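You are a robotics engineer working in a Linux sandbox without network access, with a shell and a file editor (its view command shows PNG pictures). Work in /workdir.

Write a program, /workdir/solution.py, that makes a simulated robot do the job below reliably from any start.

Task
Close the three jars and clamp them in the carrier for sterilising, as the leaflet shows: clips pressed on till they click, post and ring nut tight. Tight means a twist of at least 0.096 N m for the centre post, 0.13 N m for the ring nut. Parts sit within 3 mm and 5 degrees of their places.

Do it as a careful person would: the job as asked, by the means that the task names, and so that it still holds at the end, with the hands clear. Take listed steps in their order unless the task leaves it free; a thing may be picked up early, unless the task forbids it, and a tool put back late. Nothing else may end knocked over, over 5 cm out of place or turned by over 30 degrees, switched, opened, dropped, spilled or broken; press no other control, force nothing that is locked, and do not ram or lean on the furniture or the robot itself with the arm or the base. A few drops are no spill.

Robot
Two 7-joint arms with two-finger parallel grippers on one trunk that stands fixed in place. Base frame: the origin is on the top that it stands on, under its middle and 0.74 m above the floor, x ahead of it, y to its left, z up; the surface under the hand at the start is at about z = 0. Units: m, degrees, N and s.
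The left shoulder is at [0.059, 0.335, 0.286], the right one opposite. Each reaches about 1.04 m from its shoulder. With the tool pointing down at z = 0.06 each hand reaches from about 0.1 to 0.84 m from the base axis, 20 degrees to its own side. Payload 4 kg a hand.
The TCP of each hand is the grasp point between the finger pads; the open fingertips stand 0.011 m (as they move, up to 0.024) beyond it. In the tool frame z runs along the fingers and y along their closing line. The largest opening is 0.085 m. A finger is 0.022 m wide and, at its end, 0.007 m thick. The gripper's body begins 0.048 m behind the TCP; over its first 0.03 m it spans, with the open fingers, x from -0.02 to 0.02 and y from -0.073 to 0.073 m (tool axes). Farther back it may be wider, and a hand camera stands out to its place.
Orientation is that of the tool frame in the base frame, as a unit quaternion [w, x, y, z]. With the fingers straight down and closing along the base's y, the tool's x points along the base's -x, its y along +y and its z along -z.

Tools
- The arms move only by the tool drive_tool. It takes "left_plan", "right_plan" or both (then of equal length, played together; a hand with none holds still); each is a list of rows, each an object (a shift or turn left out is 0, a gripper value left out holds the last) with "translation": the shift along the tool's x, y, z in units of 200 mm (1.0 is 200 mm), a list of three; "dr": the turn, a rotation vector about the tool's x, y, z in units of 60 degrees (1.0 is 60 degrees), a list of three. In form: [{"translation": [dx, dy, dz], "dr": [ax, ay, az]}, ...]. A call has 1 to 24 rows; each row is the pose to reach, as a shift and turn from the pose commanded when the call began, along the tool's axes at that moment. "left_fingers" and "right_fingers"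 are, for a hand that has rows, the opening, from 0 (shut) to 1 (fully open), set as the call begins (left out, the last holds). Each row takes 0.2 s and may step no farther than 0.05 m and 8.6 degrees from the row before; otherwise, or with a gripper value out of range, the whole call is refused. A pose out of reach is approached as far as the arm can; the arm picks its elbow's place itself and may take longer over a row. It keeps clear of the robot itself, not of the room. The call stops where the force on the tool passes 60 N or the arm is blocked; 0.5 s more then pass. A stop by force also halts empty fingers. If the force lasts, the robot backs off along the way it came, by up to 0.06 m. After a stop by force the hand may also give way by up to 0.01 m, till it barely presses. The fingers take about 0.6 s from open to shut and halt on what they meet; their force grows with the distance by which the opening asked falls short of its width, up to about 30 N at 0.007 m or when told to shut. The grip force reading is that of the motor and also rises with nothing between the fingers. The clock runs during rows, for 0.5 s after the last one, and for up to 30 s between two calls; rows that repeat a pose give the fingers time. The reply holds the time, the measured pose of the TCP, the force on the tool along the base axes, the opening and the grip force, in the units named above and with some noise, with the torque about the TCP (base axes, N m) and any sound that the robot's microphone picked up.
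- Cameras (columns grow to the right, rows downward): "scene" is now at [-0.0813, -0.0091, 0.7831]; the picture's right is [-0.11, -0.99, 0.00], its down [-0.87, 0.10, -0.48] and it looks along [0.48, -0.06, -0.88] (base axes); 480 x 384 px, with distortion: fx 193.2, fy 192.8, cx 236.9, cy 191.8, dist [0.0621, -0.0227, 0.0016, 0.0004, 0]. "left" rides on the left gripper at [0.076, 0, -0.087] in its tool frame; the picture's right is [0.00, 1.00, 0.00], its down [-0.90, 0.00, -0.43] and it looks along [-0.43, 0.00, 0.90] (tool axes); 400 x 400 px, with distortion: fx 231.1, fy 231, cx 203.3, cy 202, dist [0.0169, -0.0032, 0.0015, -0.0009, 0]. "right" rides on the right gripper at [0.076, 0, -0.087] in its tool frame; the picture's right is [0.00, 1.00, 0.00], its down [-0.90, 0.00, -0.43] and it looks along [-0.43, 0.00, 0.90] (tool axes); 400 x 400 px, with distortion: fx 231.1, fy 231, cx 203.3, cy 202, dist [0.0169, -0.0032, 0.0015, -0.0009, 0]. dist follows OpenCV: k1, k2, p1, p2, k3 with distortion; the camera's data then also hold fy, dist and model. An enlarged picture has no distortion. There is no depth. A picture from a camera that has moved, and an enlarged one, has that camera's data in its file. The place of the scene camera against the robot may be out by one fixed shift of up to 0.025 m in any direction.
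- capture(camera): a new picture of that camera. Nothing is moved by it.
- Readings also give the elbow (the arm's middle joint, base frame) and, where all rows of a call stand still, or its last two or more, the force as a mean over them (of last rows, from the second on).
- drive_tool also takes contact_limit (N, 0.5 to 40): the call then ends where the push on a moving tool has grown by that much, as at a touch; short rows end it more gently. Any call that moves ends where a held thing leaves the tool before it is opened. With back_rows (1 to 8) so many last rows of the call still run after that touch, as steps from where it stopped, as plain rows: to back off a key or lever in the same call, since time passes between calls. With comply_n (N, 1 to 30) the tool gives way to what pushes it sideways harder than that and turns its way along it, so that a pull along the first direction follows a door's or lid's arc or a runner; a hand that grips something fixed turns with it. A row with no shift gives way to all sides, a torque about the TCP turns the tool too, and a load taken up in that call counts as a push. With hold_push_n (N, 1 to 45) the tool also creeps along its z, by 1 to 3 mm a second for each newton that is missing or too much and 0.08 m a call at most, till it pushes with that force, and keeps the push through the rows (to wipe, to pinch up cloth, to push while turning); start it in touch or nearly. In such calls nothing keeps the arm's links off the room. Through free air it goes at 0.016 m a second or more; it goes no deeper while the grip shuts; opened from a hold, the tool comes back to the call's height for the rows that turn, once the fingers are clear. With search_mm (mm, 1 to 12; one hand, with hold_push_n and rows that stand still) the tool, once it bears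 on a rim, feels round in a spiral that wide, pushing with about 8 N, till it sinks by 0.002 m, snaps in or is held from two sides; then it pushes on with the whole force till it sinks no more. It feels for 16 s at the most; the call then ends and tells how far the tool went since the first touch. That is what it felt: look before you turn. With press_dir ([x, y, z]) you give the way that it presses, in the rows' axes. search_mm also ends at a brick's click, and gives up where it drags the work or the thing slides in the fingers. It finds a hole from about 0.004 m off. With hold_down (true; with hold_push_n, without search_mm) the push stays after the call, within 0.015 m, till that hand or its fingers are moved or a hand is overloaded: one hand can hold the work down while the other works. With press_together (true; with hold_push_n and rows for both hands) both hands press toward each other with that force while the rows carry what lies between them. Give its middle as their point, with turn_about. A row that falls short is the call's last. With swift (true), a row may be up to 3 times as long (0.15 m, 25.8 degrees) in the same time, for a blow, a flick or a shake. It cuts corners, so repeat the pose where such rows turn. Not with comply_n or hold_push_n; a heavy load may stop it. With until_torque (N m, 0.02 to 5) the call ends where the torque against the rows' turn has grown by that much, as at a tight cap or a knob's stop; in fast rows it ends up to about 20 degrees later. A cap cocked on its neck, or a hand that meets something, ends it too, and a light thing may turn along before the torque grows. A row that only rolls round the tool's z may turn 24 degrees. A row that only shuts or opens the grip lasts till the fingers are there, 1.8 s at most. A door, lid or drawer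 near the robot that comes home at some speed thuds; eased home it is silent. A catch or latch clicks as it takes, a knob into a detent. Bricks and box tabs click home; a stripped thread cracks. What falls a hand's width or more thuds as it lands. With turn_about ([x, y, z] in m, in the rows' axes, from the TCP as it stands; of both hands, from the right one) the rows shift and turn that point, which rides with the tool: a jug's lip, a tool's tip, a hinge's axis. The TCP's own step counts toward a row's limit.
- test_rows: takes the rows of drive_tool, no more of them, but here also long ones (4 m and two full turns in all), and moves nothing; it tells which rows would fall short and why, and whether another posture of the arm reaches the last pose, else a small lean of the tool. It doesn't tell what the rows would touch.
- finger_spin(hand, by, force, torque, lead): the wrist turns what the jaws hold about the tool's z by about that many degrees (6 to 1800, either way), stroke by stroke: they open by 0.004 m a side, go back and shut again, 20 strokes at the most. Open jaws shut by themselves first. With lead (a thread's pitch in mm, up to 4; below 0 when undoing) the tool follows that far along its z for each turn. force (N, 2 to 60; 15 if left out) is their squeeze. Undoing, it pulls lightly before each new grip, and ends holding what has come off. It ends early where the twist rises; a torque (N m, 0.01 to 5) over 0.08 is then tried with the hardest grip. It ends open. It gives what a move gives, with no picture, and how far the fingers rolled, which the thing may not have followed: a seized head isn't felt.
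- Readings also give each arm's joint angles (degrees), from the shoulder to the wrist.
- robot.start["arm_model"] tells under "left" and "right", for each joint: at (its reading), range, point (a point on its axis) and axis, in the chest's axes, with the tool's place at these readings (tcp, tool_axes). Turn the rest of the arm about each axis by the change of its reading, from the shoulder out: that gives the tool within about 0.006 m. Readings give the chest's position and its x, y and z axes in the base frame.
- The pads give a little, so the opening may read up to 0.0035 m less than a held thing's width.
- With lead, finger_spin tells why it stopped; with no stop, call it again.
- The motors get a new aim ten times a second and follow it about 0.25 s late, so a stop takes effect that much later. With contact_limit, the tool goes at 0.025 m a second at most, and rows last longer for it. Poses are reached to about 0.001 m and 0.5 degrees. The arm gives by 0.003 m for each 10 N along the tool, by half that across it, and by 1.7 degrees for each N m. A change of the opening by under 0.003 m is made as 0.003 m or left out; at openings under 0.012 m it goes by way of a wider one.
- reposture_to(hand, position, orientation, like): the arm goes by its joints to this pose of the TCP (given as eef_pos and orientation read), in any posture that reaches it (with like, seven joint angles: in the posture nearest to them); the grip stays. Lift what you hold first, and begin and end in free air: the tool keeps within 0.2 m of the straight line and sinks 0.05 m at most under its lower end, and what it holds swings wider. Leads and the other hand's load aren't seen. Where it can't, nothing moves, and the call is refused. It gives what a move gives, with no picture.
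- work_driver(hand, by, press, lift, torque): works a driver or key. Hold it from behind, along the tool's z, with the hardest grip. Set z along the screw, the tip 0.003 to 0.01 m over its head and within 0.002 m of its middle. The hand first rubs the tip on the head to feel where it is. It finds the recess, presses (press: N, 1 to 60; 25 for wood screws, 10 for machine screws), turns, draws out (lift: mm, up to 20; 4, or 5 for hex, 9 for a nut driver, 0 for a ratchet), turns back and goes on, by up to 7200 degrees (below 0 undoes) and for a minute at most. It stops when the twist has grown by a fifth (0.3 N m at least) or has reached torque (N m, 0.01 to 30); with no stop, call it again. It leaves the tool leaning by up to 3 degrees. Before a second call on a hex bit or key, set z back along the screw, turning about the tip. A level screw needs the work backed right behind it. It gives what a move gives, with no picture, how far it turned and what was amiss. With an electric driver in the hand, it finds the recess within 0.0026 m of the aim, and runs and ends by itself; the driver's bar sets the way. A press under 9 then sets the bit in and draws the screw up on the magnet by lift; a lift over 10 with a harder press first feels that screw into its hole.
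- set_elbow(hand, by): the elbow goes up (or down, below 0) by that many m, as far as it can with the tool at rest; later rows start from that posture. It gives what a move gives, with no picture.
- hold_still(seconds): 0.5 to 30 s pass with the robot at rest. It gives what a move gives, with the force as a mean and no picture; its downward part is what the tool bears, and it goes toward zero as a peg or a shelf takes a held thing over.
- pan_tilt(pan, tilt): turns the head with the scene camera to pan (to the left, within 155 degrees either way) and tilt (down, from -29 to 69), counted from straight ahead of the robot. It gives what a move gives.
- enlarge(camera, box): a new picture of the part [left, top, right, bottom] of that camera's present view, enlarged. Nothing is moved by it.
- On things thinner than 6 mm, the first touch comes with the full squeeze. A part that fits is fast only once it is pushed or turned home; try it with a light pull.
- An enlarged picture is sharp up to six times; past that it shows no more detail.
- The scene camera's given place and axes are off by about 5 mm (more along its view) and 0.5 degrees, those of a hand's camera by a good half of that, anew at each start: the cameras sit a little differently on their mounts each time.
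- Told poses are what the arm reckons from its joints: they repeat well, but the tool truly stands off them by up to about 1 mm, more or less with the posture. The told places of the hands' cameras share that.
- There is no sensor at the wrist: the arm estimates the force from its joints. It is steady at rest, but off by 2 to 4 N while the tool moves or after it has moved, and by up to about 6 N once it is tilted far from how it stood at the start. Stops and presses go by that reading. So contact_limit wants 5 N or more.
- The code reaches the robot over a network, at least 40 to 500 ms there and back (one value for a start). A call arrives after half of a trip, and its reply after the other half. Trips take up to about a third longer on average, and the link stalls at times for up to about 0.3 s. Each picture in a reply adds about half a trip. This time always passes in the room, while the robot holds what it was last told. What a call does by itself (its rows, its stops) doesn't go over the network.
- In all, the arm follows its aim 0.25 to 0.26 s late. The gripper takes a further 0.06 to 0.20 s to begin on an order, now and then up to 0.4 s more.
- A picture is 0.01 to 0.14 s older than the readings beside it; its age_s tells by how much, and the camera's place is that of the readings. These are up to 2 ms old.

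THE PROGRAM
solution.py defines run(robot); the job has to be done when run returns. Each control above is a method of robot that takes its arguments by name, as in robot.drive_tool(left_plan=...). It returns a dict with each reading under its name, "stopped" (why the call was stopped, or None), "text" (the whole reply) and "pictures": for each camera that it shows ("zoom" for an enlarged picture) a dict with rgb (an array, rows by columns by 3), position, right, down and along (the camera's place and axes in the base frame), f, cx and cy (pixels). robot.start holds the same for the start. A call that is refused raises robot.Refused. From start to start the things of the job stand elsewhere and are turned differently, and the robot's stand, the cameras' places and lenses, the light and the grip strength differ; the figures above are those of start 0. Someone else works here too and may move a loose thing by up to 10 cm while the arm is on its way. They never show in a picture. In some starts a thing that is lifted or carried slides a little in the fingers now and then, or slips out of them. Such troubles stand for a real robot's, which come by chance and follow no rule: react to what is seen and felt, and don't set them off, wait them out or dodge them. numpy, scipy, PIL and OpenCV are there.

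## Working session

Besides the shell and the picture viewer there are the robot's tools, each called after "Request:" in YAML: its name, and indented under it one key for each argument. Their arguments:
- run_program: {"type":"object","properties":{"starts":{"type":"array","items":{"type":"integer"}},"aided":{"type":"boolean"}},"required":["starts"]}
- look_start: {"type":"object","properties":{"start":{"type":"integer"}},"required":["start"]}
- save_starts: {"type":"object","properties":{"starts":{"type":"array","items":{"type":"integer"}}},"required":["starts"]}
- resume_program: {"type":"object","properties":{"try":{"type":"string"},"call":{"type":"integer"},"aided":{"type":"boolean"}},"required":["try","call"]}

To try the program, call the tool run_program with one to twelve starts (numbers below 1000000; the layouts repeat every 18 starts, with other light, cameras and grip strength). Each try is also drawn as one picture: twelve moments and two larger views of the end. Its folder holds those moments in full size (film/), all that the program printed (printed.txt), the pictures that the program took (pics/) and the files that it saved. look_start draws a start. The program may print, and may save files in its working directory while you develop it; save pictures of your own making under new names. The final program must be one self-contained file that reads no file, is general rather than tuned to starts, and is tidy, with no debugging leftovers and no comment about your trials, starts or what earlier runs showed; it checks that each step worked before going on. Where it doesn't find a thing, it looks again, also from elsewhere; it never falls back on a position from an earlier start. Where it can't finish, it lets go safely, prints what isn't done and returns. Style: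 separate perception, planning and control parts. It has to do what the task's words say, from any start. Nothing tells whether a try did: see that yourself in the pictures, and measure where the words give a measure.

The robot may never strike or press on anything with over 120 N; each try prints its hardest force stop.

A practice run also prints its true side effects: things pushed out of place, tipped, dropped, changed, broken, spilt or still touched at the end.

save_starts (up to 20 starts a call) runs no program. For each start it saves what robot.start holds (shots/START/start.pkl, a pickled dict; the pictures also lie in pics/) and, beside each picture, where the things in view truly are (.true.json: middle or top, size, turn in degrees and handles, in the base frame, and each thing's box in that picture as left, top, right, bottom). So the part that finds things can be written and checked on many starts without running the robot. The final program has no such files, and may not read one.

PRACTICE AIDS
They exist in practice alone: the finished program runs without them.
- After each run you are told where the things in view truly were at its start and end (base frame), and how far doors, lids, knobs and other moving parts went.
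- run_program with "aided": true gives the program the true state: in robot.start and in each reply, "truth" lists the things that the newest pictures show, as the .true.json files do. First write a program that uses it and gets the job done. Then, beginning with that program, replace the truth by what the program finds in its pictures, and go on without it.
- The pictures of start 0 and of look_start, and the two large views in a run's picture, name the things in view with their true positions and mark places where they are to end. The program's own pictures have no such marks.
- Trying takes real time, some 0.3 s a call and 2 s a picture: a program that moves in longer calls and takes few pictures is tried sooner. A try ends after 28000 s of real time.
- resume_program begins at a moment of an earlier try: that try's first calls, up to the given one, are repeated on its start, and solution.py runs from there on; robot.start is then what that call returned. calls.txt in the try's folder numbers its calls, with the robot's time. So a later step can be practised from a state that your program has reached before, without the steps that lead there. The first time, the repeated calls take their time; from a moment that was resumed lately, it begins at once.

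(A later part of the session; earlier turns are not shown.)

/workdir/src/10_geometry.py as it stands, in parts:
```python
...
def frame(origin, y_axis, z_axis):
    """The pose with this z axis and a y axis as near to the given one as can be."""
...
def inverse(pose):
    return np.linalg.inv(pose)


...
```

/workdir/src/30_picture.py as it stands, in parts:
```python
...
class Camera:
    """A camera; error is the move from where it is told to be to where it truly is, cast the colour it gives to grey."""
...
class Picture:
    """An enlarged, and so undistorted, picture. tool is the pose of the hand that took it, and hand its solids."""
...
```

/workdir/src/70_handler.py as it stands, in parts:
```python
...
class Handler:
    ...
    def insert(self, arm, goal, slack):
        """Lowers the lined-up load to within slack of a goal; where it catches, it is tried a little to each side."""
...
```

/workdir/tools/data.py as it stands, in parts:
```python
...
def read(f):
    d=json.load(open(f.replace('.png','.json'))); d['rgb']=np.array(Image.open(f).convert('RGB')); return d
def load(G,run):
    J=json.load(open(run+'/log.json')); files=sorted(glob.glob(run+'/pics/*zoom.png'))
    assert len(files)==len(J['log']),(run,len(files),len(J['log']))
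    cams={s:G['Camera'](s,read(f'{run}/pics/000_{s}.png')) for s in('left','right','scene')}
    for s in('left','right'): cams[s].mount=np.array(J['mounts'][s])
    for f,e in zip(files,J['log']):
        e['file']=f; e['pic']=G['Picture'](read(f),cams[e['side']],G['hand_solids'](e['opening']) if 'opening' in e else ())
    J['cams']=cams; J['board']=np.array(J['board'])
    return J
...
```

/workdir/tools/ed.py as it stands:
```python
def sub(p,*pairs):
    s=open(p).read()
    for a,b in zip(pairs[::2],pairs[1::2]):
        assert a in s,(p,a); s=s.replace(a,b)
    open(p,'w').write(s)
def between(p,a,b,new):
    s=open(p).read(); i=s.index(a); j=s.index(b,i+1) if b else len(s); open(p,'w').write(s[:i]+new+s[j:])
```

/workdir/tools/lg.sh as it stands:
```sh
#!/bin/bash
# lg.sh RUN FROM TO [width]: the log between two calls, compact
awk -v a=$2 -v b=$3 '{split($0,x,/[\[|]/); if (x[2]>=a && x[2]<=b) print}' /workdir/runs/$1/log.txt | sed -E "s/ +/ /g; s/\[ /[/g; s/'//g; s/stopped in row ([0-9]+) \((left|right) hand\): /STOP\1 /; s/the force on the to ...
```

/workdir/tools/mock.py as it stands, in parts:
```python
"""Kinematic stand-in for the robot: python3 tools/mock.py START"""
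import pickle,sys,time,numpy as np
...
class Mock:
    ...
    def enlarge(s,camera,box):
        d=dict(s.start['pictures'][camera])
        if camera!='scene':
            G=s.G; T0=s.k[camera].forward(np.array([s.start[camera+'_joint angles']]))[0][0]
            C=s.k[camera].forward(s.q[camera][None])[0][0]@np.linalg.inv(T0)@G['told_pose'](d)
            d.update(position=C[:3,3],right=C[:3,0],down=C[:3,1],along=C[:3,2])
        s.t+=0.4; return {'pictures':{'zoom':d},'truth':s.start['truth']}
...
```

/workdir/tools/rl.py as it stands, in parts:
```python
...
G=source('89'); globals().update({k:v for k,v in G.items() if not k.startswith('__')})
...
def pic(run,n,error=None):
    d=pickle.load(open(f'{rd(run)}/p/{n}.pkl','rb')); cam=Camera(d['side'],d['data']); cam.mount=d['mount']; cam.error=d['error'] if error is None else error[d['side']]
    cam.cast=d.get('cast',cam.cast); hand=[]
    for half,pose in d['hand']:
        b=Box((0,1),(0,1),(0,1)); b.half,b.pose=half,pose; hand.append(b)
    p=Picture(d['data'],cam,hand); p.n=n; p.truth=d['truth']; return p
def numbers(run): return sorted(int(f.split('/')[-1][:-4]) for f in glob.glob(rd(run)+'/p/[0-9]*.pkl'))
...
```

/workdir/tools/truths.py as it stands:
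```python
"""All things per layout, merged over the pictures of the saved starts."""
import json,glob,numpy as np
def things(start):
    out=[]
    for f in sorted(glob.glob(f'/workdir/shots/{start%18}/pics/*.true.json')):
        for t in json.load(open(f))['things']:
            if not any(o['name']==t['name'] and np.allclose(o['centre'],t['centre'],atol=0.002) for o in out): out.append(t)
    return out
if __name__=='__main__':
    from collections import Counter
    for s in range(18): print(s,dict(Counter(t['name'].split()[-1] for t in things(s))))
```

```bash
cd /workdir && tools/lg.sh 020_start4 186 260 200 | head -120
```

```text
[186|443s] CHECKPOINT
[187|447s] . drive l 12 [503.5 105.6 242.5] F [2.2, 0.5, -1.5] Mz -0.11 o 0.0853 g 0.1 
[188|447s] view left cpu 0.5
[189|450s] . drive l 5 [314.5 106.7 241.8] F [1.0, 0.9, 0.8] Mz -0.21 o 0.0853 g 0.0 
[190|450s] view left cpu 0.7
[191|454s] . drive l 12 [193.1 38.3 241.8] F [2.8, 1.5, -0.4] Mz -0.03 o 0.0853 g 0.2 
[192|454s] view left cpu 0.3
[193|456s] . drive l 4 [193.4 168.3 245.1] F [1.9, 0.0, 0.1] Mz 0.08 o 0.0853 g 0.0 
[194|456s] view left cpu 0.6
[195|460s] . drive l 13 [314.2 293.4 241.9] F [1.7, 0.3, -0.1] Mz -0.07 o 0.0853 g 0.0 
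[196|460s] view left cpu 0.6
[197|463s] . drive l 5 [503. 282.7 235.5] F [1.8, 2.3, -0.5] Mz -0.09 o 0.0853 g 0.1 
[198|463s] view left cpu 0.4
[199|467s] . drive l 9 [394.5 364.4 329.1] F [1.7, 1.7, -0.4] Mz -0.12 o 0.0853 g 0.1 
[200|469s] . drive r 7 [435. -147.3 241. ] F [-0.8, -0.6, 0.6] Mz -0.05 o 0.0853 g 0.1 
[201|469s] view right cpu 0.4
[202|473s] . drive r 12 [313.9 -217.3 241.4] F [-0.6, 1.4, 0.4] Mz -0.11 o 0.0853 g 0.0 
[203|473s] view right cpu 0.7
[204|477s] . drive r 13 [182.6 -148.3 234.5] F [0.8, 0.9, 0.8] Mz -0.05 o 0.0853 g 0.1 
[205|477s] view right cpu 0.5
[206|482s] . drive r 4 [193.9 -210. 252.6] F [-0.9, 1.4, -0.4] Mz 0.11 o 0.0853 g 0.2 
[207|482s] view right cpu 3.0
[208|487s] . drive r 12 [357.1 -363. 255.7] F [-1.4, 1.5, 0.5] Mz -0.01 o 0.0853 g 0.0 
[209|487s] view right cpu 1.9
[210|492s] . drive r 13 [435.7 -335.6 241.8] F [-1.5, 0.6, 0.5] Mz -0.16 o 0.0853 g 0.1 
[211|492s] view right cpu 1.2
[212|498s] . drive r 6 [484. -315.1 439.8] F [0.0, 0.1, -0.4] Mz -0.12 o 0.0853 g 0.1 
[213|500s] . drive l 8 [306.1 374.2 200.2] F [3.7, 0.5, 0.4] Mz 0.06 o 0.0853 g 0.1 
[214|500s] view left cpu 0.5
[215|503s] . drive l 6 [460.5 196.5 217.7] F [0.6, 2.5, 1.0] Mz 0.01 o 0.0853 g 0.1 
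[216|503s] view left cpu 0.6
[217|507s] . drive l 12 [442.4 420.6 218.2] F [2.5, 0.2, 0.4] Mz -0.03 o 0.0853 g 0.1 
[218|507s] view left cpu 0.6
[218|507s] identify clip 0.30 c0.36 (347.5,300.9,9.2|y0.1 t2.2) mid [347.6 301.6 29.2] TRUE(315,-345,30|y-90 t0 z10-50) [214, 216, 218]
[219|510s] . drive l 4 [393.9 364.8 329.8] F [2.6, 2.3, -1.0] Mz -0.16 o 0.0853 g 0.0 
[220|517s] . drive r 9 [276.5 -329.9 189.3] F [0.3, 1.0, 0.9] Mz -0.09 o 0.0853 g 0.1 
[221|517s] view right cpu 4.2
[221|517s] view SETBACK the right camera cannot get a view
[221|517s] view SETBACK the right camera cannot get a view
[222|549s] . drive r 9 [484.6 -315.2 439.9] F [-1.2, 1.9, -0.3] Mz 0.14 o 0.0853 g 0.0 
[223|554s] . drive l 18 [253.4 -288.1 170.6] F [2.4, 1.8, 0.2] Mz -0.04 o 0.0853 g 0.0 
[224|554s] view left cpu 0.6
[225|560s] . drive l 12 [277.3 -201.8 186.8] F [3.5, 1.3, -0.7] Mz -0.16 o 0.0853 g 0.0 
[226|560s] view left cpu 2.3
[227|564s] . drive l 4 [280.5 -341.2 187. ] F [1.7, 2.3, -1.4] Mz -0.05 o 0.0853 g 0.1 
[228|564s] view left cpu 1.5
[228|564s] identify clip 0.64 c1.01 (233.2,-396.8,23.6|y31.2 t112.6) mid [243.9 -411.8 15.9] TRUE(244,-412,16|y31 t113 z-5-37) [224, 226, 228]
[228|564s] next_move left post (204.7,14.6,10.0|y-12.6 t0.0) w18 pitch 0->0 SEAT (354.7,-55.2,24.3|y-15.0 t0.0) cost 64 cpu 0.8
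[229|568s] . drive l 1 {fingers: 0.353} [280.9 -341.3 186.6] F [3.0, 1.3, 0.5] Mz -0.16 o 0.0295 g 0.0 
[230|570s] . drive l 2 [280.5 -341.4 250.1] F [2.9, 1.5, -1.7] Mz -0.15 o 0.0295 g 0.1 
[231|572s] . repos l 0 [257.1 -172.1 228.6] F [2.7, 0.4, 0.1] Mz -0.05 o 0.0295 g 0.0 
[232|574s] . repos l 0 [232.8 7.5 245. ] F [1.3, -0.8, -0.5] Mz 0.01 o 0.0295 g 0.0 
[233|577s] . repos l 0 [204.1 14.1 249.6] F [2.8, 2.7, 0.8] Mz -0.12 o 0.0295 g 0.0 
[234|578s] . drive l 3 [204.6 14.5 163.4] F [2.2, 1.1, 1.0] Mz -0.01 o 0.0295 g 0.0 
[235|578s] fit post 0.81/205 c1.33 (203.2,14.8,10.0|y-12.6 t0.0) d [-1.5 0.2 0. ] 0.0 TRUE(205,15,72|y-90 t0 z10-135)
[236|581s] . drive l 7 {cl: 8} [203.4 14.9 104. ] F [2.7, 1.9, 0.1] Mz 0.03 o 0.0295 g 0.1 
[237|582s] . drive l 1 {fingers: 0.035} [203.4 14.9 104.2] F [2.7, 2.4, 0.2] Mz 0.02 o 0.018 g 30.3 
[238|582s] fit post 0.72/175 c1.04 (202.7,14.6,10.1|y-12.6 t0.0) d [-0.5 -0.2 0. ] 0.0 TRUE(205,15,72|y-90 t0 z10-135)
[238|582s] fit held_post 0.77/176 c1.14 (203.1,14.8,7.7|y-12.6 t2.1) d [-1.9 -0.1 -2.5] 2.1 TRUE(205,15,72|y-90 t0 z10-135)
[238|582s] measure_hold hold (-0.7,0.0,94.1|y15.0 t179.9) seen (-0.3,-0.1,96.5|y15.0 t177.9) cpu 0.2
[239|584s] . drive l 4 [202.7 14.7 129.4] F [2.2, 2.2, -3.7] Mz -0.11 o 0.018 g 29.9 
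[240|584s] fit held_post 0.72/176 c0.99 (202.4,14.7,32.9|y-12.6 t2.1) d [0. 0.1 -0. ] 0.0 TRUE(204,15,97|y-90 t0 z35-160)
[240|584s] fit held_post 0.75/177 c1.00 (202.2,14.7,33.2|y-12.6 t1.4) d [0.5 0.2 0.3] 0.7 TRUE(204,15,97|y-90 t0 z35-160)
[240|584s] pick cpu 1.5
[241|587s] . drive l 9 [355.5 -54.9 148.6] F [1.4, 2.7, -1.0] Mz -0.01 o 0.018 g 29.8 
[242|587s] fit held_post 0.72/176 c1.08 (355.1,-55.2,52.1|y-14.7 t2.1) d [-0. 0.1 0. ] 0.0 TRUE(357,-55,117|y-92 t0 z54-179)
[242|587s] fit held_post 0.72/177 c1.04 (354.4,-55.1,50.6|y-14.7 t2.3) d [-1. 0.1 -1.5] 0.2 TRUE(357,-55,117|y-92 t0 z54-179)
[243|587s] fit carrier 0.59/579 c0.75 (354.3,-55.3,10.8|y59.9 t0.0) d [-0.3 -0.1 0.8] 0.2 TRUE(355,-55,25|y-90 t0 z10-39)
[244|589s] . drive l 3 [355.3 -54.6 138.2] F [3.0, 1.4, -2.0] Mz -0.05 o 0.018 g 30.3 
[245|589s] fit held_post 0.68/176 c1.03 (355.0,-54.8,41.7|y-14.7 t2.1) d [0. 0.1 -0. ] 0.0 TRUE(357,-55,106|y-92 t0 z44-169)
[245|589s] fit held_post 0.70/177 c1.04 (354.3,-54.6,40.2|y-14.7 t2.3) d [-0.9 0.2 -1.5] 0.3 TRUE(357,-55,106|y-92 t0 z44-169)
[245|589s] line_up (354.3,-55.3,25.1|y-14.7 t0.0) cpu 0.5
[246|592s] . drive l 8 {cl: 6.0} [353.8 -55. 124.4] F [0.4, 2.8, -2.1] Mz -0.15 o 0.018 g 29.2 [STOP7 touch]
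[246|592s] lower 5.2 mm above cpu 0.0
[247|654s] . finge l 0 {by: 1800, force: 20, torque: 0.15, lead: 1.25} [355.4 -55. 120.5] F [2.1, 1.2, -0.6] Mz 0.0 o 0.028 g 0.0 [fingers rolled: 980.0, strokes: 6]
[248|704s] . finge l 0 {by: 1800, force: 20, torque: 0.15, lead: 1.25} [355.3 -54.7 119.8] F [2.9, 3.0, -0.9] Mz -0.08 o 0.028 g 0.1 [fingers rolled: 450.0, strokes: 5, stopped: the twist at the wrist
[249|715s] . finge l 0 {by: 1800, force: 20, torque: 0.15, lead: 1.25} [355.1 -55.1 119.7] F [2.1, 0.9, -0.4] Mz -0.12 o 0.028 g 0.0 [fingers rolled: 0.0, strokes: 2, stopped: the twist at the wrist r
[250|716s] . drive l 1 {fingers: 0.353} [355.1 -55.1 119.6] F [2.2, 0.6, -0.4] Mz -0.11 o 0.0312 g 0.0 
[251|718s] . drive l 3 [355.5 -54.7 164.9] F [3.5, 2.7, -1.6] Mz -0.17 o 0.0312 g 0.1 
[252|718s] fit post 0.73/205 c1.20 (355.7,-54.2,25.1|y-14.7 t0.0) d [1.4 1.1 0. ] 0.0 TRUE(355,-55,87|y-92 t0 z25-150)
[252|718s] fit post 0.79/191 c0.67 (356.7,-52.0,24.4|y-14.7 t0.8) d [2. 2.5 -0.7] 0.8 TRUE(355,-55,87|y-92 t0 z25-150)
[253|719s] DONE post (355.7,-54.2,25.1|y-14.7 t0.0) TRUE(355,-55,87|y-92 t0 z25-150)
[253|719s] next_move left jar (444.5,115.7,10.0|y-3.1 t0.0) w62 pitch 0->0 SEAT (383.0,-6.0,19.5|y-30.1 t0.0) cost 31 cpu 3.0
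[254|724s] . drive l 1 {fingers: 0.871} [355.3 -55. 164.6] F [3.5, 2.6, -1.6] Mz -0.16 o 0.0745 g 0.0 
[255|726s] . drive l 5 [445.3 116.3 131.5] F [2.1, 0.8, -1.1] Mz -0.05 o 0.0745 g 0.0 
[256|726s] fit jar 0.66/765 c1.43 (444.7,116.3,11.2|y-3.1 t0.0) d [0.2 0.6 1.1] 0.0 TRUE(445,116,50|y-44 t0 z10-90)
[257|728s] . drive l 5 {cl: 8} [445.8 117.1 87.7] F [1.6, 1.8, 1.4] Mz -0.05 o 0.0745 g 0.1 
[258|729s] . drive l 2 [443.9 115.5 87.6] F [2.0, 3.0, 0.1] Mz -0.07 o 0.0745 g 0.1 
[259|731s] . drive l 1 {fingers: 0.553} [444.8 115.4 87.8] F [2.3, 1.6, -0.1] Mz -0.06 o 0.0607 g 29.8 
[260|731s] fit jar 0.63/748 c1.46 (444.7,115.9,11.5|y-3.1 t0.0) d [0. -0.3 0.3] 0.0 TRUE(445,116,50|y-44 t0 z10-90)
[260|731s] fit held_jar 0.64/748 c1.46 (444.6,116.0,11.7|y-3.1 t0.2) d [-0. -0.1 0.2] 0.2 TRUE(445,116,50|y-44 t0 z10-90)
[260|731s] measure_hold hold (-0.8,0.2,76.3|y-74.8 t179.8) seen (-0.9,0.3,76.1|y-74.8 t179.6) cpu 0.2
```

```bash
cd /workdir && grep -n -i -B8 -A6 "snap" runs/019_start0/log.txt | sed -E 's/ +/ /g' | cut -c1-230 | head -50; grep -h "stopped: the twist" runs/020_start*/log.txt | cut -c100-330 | head -4; grep -h -i "left the tool" runs/*/log.txt | sed -E 's/ +/ /g' | cut -c1-220 | head
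```

```text
298-[468|1016s] fit jar 0.53/402 c0.18 (432.6,-5.1,19.8|y-15.6 t0.1) d [-0.1 0.1 0. ] 0.0 TRUE(432,-5,59|y167 t0 z19-99)
299-[469|1019s] . drive r 3 [431.2 -4.9 164.3] F [0.4, -1.7, 0.5] Mz 0.19 o 0.018 g 29.9 
300-[470|1019s] fit held_clip 0.67/241 c0.90 (433.8,-5.1,112.7|y-89.9 t0.7) d [ 0.8 -0. 0.9] 0.8 TRUE(433,-5,132|y90 t1 z112-152)
301-[470|1019s] SLID clip [0.5 0. 0.4] [0.2 0.2 0.1]
302-[470|1019s] line_up (432.6,-5.1,82.8|y-89.7 t0.0) cpu 1.4
303-[471|1023s] . drive r 11 {'contact_limit': 6.0} [431.1 -4.6 135.8] F [-1.1, -1.5, 1.1] Mz -0.05 o 0.018 g 29.5 ['stopped in row 11 (right hand): the force on the tool changed by as much as was asked; the commanded pose now ']
304-[471|1023s] lower 0.2 mm above cpu 0.0
305-[472|1025s] . drive r 6 {'hold_push_n': 15} [430.9 -4.6 135.4] F [-3.4, -2.4, 13.4] Mz -0.09 o 0.018 g 29.9 
306:[473|1027s] . drive r 6 {'hold_push_n': 25} [430.8 -4.6 134.4] F [-7.2, -4.4, 24.8] Mz -0.11 o 0.018 g 30.1 ['heard: snap']
307-[474|1029s] . drive r 6 {'hold_push_n': 35} [431.7 -3.3 133.7] F [-8.0, -5.5, 35.0] Mz 0.11 o 0.018 g 29.9 
308-[475|1031s] . drive r 6 {'hold_push_n': 45} [432.5 -2.5 133.4] F [-9.7, -4.6, 44.2] Mz 0.06 o 0.018 g 30.0 
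309-[476|1033s] . drive r 3 [431.2 -5.3 138. ] F [-0.7, -1.3, -4.0] Mz 0.0 o 0.018 g 29.3 
310-[477|1033s] fit held_clip 0.65/213 c0.86 (432.9,-5.6,87.6|y-89.9 t1.5) d [ 0.2 -0. 2.4] 1.7 TRUE(432,-6,106|y90 t1 z85-126)
311-[477|1033s] SLID clip [-0.2 0.1 -1.2] [-2.3 -0.1 -0. ]
312-[478|1038s] . drive r 20 [ 371.5 -316.2 124.8] F [-1.8, -1.3, 0.9] Mz -0.02 o 0.018 g 30.3 ['stops so far: 1, the hardest at 77 N', 'stopped in row 20 (right hand): the force on the tool passed its limit at 77 N (the readings 
.5] F [0.2, -1.6, -0.2] Mz 0.09 o 0.0275 g 0.0 ['fingers rolled: 543.0', 'strokes: 6', 'stopped: the twist at the wrist rose to the torque asked for']
.4] F [0.2, -2.8, -0.4] Mz -0.01 o 0.0275 g 0.1 ['fingers rolled: 2.0', 'strokes: 2', 'stopped: the twist at the wrist rose to the torque asked for']
.8] F [2.9, 3.0, -0.9] Mz -0.08 o 0.028 g 0.1 ['fingers rolled: 450.0', 'strokes: 5', 'stopped: the twist at the wrist rose to the torque asked for']
.7] F [2.1, 0.9, -0.4] Mz -0.12 o 0.028 g 0.0 ['fingers rolled: 0.0', 'strokes: 2', 'stopped: the twist at the wrist rose to the torque asked for']
[251|652s] . drive l 4 [247.2 106.4 113. ] F [0.6, 1.0, -3.0] Mz -0.1 o 0.0467 g 0.0 ["left joints allow a turn about the tool's z of: [240.0, -280.0]", 'stopped in row 4 (left hand): the held thing left the tool; the co
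[251|652s] !! drive_tool stopped in row 4 (left hand): the held thing left the tool; the commanded pose is now the measured o
[255|655s] . drive l 16 [257.5 94.5 253.2] F [0.2, 0.1, -1.9] Mz -0.07 o 0.0467 g 0.2 ['stopped in row 5 (left hand): the held thing left the tool; the commanded pose is now the measured one']
[255|655s] !! drive_tool stopped in row 5 (left hand): the held thing left the tool; the commanded pose is now the measured o
[255|655s] line_up SETBACK the left arm stopped on its way: stopped in row 5 (left hand): the held thing left the tool; the commanded pose is now the measured one
[283|718s] . drive l 4 [239.5 235.2 65.8] F [-0.3, 1.5, -2.9] Mz 0.18 o 0.0 g 24.4 ['stopped in row 4 (left hand): the held thing left the tool; the commanded pose is now the measured one']
[283|718s] !! drive_tool stopped in row 4 (left hand): the held thing left the tool; the commanded pose is now the measured o
```

```bash
cd /workdir && grep -h -E "fit (carrier|jar|seal|lid|clip|post) |lower " runs/020_start4/log.txt | sed -E 's/ +/ /g; s/\[ /[/g' | cut -c1-140 | head -60
```

```text
[235|578s] fit post 0.81/205 c1.33 (203.2,14.8,10.0|y-12.6 t0.0) d [-1.5 0.2 0. ] 0.0 TRUE(205,15,72|y-90 t0 z10-135)
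[238|582s] fit post 0.72/175 c1.04 (202.7,14.6,10.1|y-12.6 t0.0) d [-0.5 -0.2 0. ] 0.0 TRUE(205,15,72|y-90 t0 z10-135)
[243|587s] fit carrier 0.59/579 c0.75 (354.3,-55.3,10.8|y59.9 t0.0) d [-0.3 -0.1 0.8] 0.2 TRUE(355,-55,25|y-90 t0 z10-39)
[246|592s] lower 5.2 mm above cpu 0.0
[252|718s] fit post 0.73/205 c1.20 (355.7,-54.2,25.1|y-14.7 t0.0) d [1.4 1.1 0. ] 0.0 TRUE(355,-55,87|y-92 t0 z25-150)
[252|718s] fit post 0.79/191 c0.67 (356.7,-52.0,24.4|y-14.7 t0.8) d [2. 2.5 -0.7] 0.8 TRUE(355,-55,87|y-92 t0 z25-150)
[256|726s] fit jar 0.66/765 c1.43 (444.7,116.3,11.2|y-3.1 t0.0) d [0.2 0.6 1.1] 0.0 TRUE(445,116,50|y-44 t0 z10-90)
[260|731s] fit jar 0.63/748 c1.46 (444.7,115.9,11.5|y-3.1 t0.0) d [0. -0.3 0.3] 0.0 TRUE(445,116,50|y-44 t0 z10-90)
[265|735s] fit carrier 0.60/575 c0.79 (354.7,-54.9,10.8|y60.6 t0.0) d [0.4 0.4 0. ] 0.7 TRUE(355,-55,25|y-90 t0 z10-39)
[269|742s] lower 1.1 mm above cpu 0.0
[272|744s] fit jar 0.64/741 c1.35 (382.9,-5.9,20.3|y-29.9 t0.0) d [0.2 -0.6 0.8] 0.0 TRUE(383,-6,59|y-71 t0 z19-99)
[272|744s] fit jar 0.64/737 c1.36 (382.7,-6.2,20.9|y-29.9 t0.2) d [0. -0.9 1.4] 0.2 TRUE(383,-6,59|y-71 t0 z19-99)
[276|750s] fit jar 0.72/766 c1.66 (342.8,111.8,11.2|y-0.4 t0.0) d [0.3 0.4 1.2] 0.0 TRUE(343,112,50|y148 t0 z10-90)
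[279|754s] fit jar 0.68/752 c1.60 (342.7,111.7,11.7|y-0.4 t0.0) d [-0.2 -0.1 0.5] 0.0 TRUE(343,112,50|y148 t0 z10-90)
[284|759s] fit carrier 0.60/454 c0.55 (355.3,-55.2,10.9|y59.9 t0.0) d [0.6 -0.3 0. ] 0.7 TRUE(355,-55,25|y-90 t0 z10-39)
[287|764s] lower 1.3 mm above cpu 0.0
[290|766s] fit jar 0.66/766 c1.35 (298.7,-54.9,20.4|y-14.4 t0.0) d [0.4 0.2 0.8] 0.0 TRUE(299,-55,59|y134 t0 z19-99)
[290|766s] fit jar 0.65/739 c1.36 (297.9,-55.8,21.1|y-14.4 t0.7) d [-0. -0.3 1.5] 0.7 TRUE(299,-55,59|y134 t0 z19-99)
[294|772s] fit jar 0.59/770 c1.46 (168.6,139.9,11.1|y-11.8 t0.0) d [-0.3 0.4 1.1] 0.0 TRUE(169,140,50|y122 t0 z10-90)
[298|778s] fit jar 0.54/754 c1.32 (168.2,139.7,11.5|y-11.8 t0.0) d [-0.4 -0.1 0.4] 0.0 TRUE(168,140,50|y122 t0 z10-90)
[303|784s] fit carrier 0.54/352 c0.55 (354.6,-55.3,11.1|y60.1 t0.0) d [-0.7 -0.1 0.2] 0.2 TRUE(355,-55,25|y-90 t0 z10-39)
[306|789s] lower 0.5 mm above cpu 0.0
[309|791s] fit jar 0.60/741 c1.20 (382.7,-105.0,20.6|y-45.2 t0.0) d [-0.4 -0.4 0.8] 0.0 TRUE(383,-105,59|y89 t0 z19-99)
[309|791s] fit jar 0.60/739 c1.20 (382.3,-105.5,21.1|y-45.2 t0.2) d [-0.7 -0.8 1.4] 0.2 TRUE(383,-105,59|y89 t0 z19-99)
[313|800s] fit seal 0.78/283 c1.08 (414.7,234.8,19.0|y-180.0 t0.0) d [0.5 -0.1 1. ] 0.0 TRUE(411,235,19|y-90 t0 z18-21)
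[317|806s] fit seal 0.81/273 c1.05 (415.0,234.8,19.7|y-179.7 t0.0) d [0.3 0. 0.7] 0.2 TRUE(411,235,19|y-89 t0 z18-21)
[322|812s] fit jar 0.69/575 c1.26 (382.7,-6.5,20.8|y-29.9 t0.0) d [-0.3 -0.6 0.5] 0.0 TRUE(383,-6,59|y-71 t0 z19-99)
[327|820s] lower -0.0 mm above cpu 0.0
[330|823s] fit seal 0.56/279 c0.66 (384.3,-6.0,92.0|y60.2 t0.0) d [1.6 0.5 0.7] 0.2 TRUE(386,-3,94|y150 t7 z89-100)
[330|823s] fit seal 0.68/278 c1.01 (383.7,-7.1,94.5|y60.3 t4.5) d [1. -0.6 2.9] 4.5 TRUE(386,-3,94|y150 t7 z89-100)
[334|830s] fit seal 0.80/280 c1.09 (318.7,234.6,19.0|y-179.9 t0.0) d [-0.1 0.3 1. ] 0.0 TRUE(315,235,19|y-90 t0 z18-21)
[337|834s] fit seal 0.79/272 c0.99 (318.9,235.0,19.4|y-179.8 t0.0) d [0.2 0.4 0.4] 0.2 TRUE(315,235,19|y-89 t0 z18-21)
[342|839s] fit jar 0.53/539 c0.88 (299.1,-54.9,20.6|y-14.4 t0.0) d [0.4 0. 0.3] 0.0 TRUE(299,-55,59|y134 t0 z19-99)
[347|847s] lower 0.1 mm above cpu 0.0
[350|850s] fit seal 0.67/253 c0.79 (300.3,-55.6,91.6|y-179.8 t0.0) d [1.1 -0.7 0.5] 0.2 TRUE(297,-55,93|y-90 t3 z90-96)
[350|850s] fit seal 0.67/255 c0.83 (300.4,-55.6,91.7|y-179.8 t0.2) d [1.3 -0.7 0.6] 0.3 TRUE(297,-55,93|y-90 t3 z90-96)
[358|867s] fit seal 0.79/282 c1.07 (222.3,235.2,18.5|y-180.0 t0.0) d [-0.6 0.5 0.5] 0.1 TRUE(219,235,19|y-90 t0 z18-21)
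[361|872s] fit seal 0.81/276 c1.05 (222.5,234.9,18.9|y179.4 t0.0) d [0.2 -0.2 0.4] 0.7 TRUE(219,235,19|y-91 t0 z18-21)
[366|879s] fit jar 0.63/579 c1.29 (382.4,-103.9,20.6|y-45.2 t0.0) d [-0.3 1.1 0. ] 0.0 TRUE(383,-105,59|y89 t0 z19-99)
[371|887s] lower -0.4 mm above cpu 0.0
[374|890s] fit seal 0.54/280 c0.69 (383.3,-105.3,91.6|y-60.1 t0.0) d [0.9 -1.3 0.5] 0.2 TRUE(385,-108,94|y30 t7 z89-100)
[374|890s] fit seal 0.66/279 c1.01 (382.6,-104.3,94.3|y-60.0 t4.3) d [0.3 -0.4 2.9] 4.3 TRUE(385,-108,94|y30 t7 z89-100)
```

```bash
cd /workdir && cat tools/moved.py; export OMP_NUM_THREADS=1; timeout 200 python3 tools/moved.py 2>&1 | tail -20; ls runs/013_start21 | head; tail -5 runs/013_start21/printed.txt; head -5 runs/013_start21/calls.txt
```

```text
"""Which things changed place between the pictures of a run, before anything was picked."""
import sys; sys.path.insert(0,'/workdir/tools')
from rl import *
import truths
for run in sys.argv[1:]:
    s=int(run.split('start')[1]); known=truths.things(s); seen=[]
    if glob.glob(rd(run)+'/log.json'): T=[(i,[e['truth']]) for i,e in enumerate(json.load(open(rd(run)+'/log.json'))['log']) if 'truth' in e]
    else: T=[(n,pickle.load(open(f'{rd(run)}/p/{n}.pkl','rb'))['truth']) for n in numbers(run) if n<150]
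    for n,tr in T:
        for t in tr:
            if not any(o['name']==t['name'] and np.allclose(o['centre'],t['centre'],atol=0.004) for o in known+seen):
                seen.append(t); print(run,n,t['name'],t['centre'],t['tilt'])
calls.txt
film
film.png
log.json
pics
poses.pkl
printed.txt
solution.py
left survey 59.2
left done 150.0
right survey 189.0
FAIL clip [ 0.2991 -0.4611  0.0155] the right arm could not change its posture: it found no way there; nothing moved
right done 308.5
1 0.2 s enlarge
2 8.5 s reposture_to
3 9.4 s drive_tool
4 12.7 s drive_tool
5 13.1 s enlarge
```

```bash
cd /workdir && export OMP_NUM_THREADS=1; python3 - <<'E'
import sys; sys.path.insert(0,'tools')
from ed import *
sub('tools/data.py',"""    cams={s:G['Camera'](s,read(f'{run}/pics/000_{s}.png')) for s in('left','right','scene')}""","""    cams={s:G['Camera'](read(f'{run}/pics/000_{s}.png')) for s in('left','right','scene')}""",
"""e['pic']=G['Picture'](read(f),cams[e['side']],G['hand_solids'](e['opening']) if 'opening' in e else ())""",
"""d=read(f); e['pic']=G['Picture'](d,cams[e['side']],G['frame'](d['position'],d['down'],d['along'])@np.linalg.inv(cams[e['side']].mount),G['hand_solids'](e['opening']) if 'opening' in e else ())""")
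sub('tools/rl.py',"cam=Camera(d['side'],d['data'])","cam=Camera(d['data'])","p=Picture(d['data'],cam,hand)","p=Picture(d['data'],cam,d['tool'] if 'tool' in d else frame(d['data']['position'],d['data']['down'],d['data']['along'])@inverse(cam.mount),hand)")
sub('tools/mock.py',"G['told_pose'](d)","G['frame'](d['position'],d['down'],d['along'])")
E
timeout 300 python3 tools/moved.py 013_start18 013_start19 013_start20 013_start21 013_start22 013_start23 013_start24 013_start25 013_start26 2>&1 | tail -30; python3 - <<'E'
import sys; sys.path.insert(0,'/workdir/tools')
import truths
for s in (21,23): print(s,[(t['name'],t['centre']) for t in truths.things(s)])
E
```

```text
013_start21 59 glass lid [0.365, -0.29, 0.018] 0
013_start21 62 glass lid [0.467, -0.274, 0.018] 0
21 [('little coulis jar', [0.233, 0.059, 0.05]), ('rubber seal', [0.269, 0.185, 0.019]), ('glass lid', [0.281, -0.289, 0.018]), ('little coulis jar', [0.389, 0.046, 0.05]), ('rubber seal', [0.365, 0.185, 0.019]), ('little coulis jar', [0.507, 0.057, 0.05]), ('rubber seal', [0.461, 0.185, 0.019]), ('three-armed holder', [0.278, -0.18, 0.018]), ('spring clip', [0.3, -0.459, 0.018]), ('spring clip', [0.255, -0.384, 0.017]), ('spring clip', [0.422, -0.423, 0.017]), ('centre post', [0.255, -0.035, 0.072]), ('ring nut', [0.201, -0.071, 0.015]), ('blue hand towel', [0.208, -0.537, 0.585]), ('carrier base', [0.405, -0.105, 0.025]), ('little blue t-shirt', [0.486, 0.383, 0.035])]
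23 [('little coulis jar', [0.222, 0.093, 0.05]), ('rubber seal', [0.219, 0.235, 0.019]), ('glass lid', [0.219, -0.24, 0.018]), ('little coulis jar', [0.315, 0.13, 0.05]), ('rubber seal', [0.315, 0.235, 0.019]), ('glass lid', [0.315, -0.24, 0.018]), ('little coulis jar', [0.419, 0.111, 0.05]), ('rubber seal', [0.411, 0.235, 0.019]), ('glass lid', [0.411, -0.24, 0.018]), ('three-armed holder', [0.228, -0.13, 0.018]), ('spring clip', [0.24, -0.415, 0.014]), ('spring clip', [0.274, -0.314, 0.017]), ('spring clip', [0.348, -0.377, 0.017]), ('centre post', [0.205, 0.015, 0.072]), ('ring nut', [0.2, -0.045, 0.037]), ('jar carrier leaflet', [0.587, -0.215, 0.133])]
```

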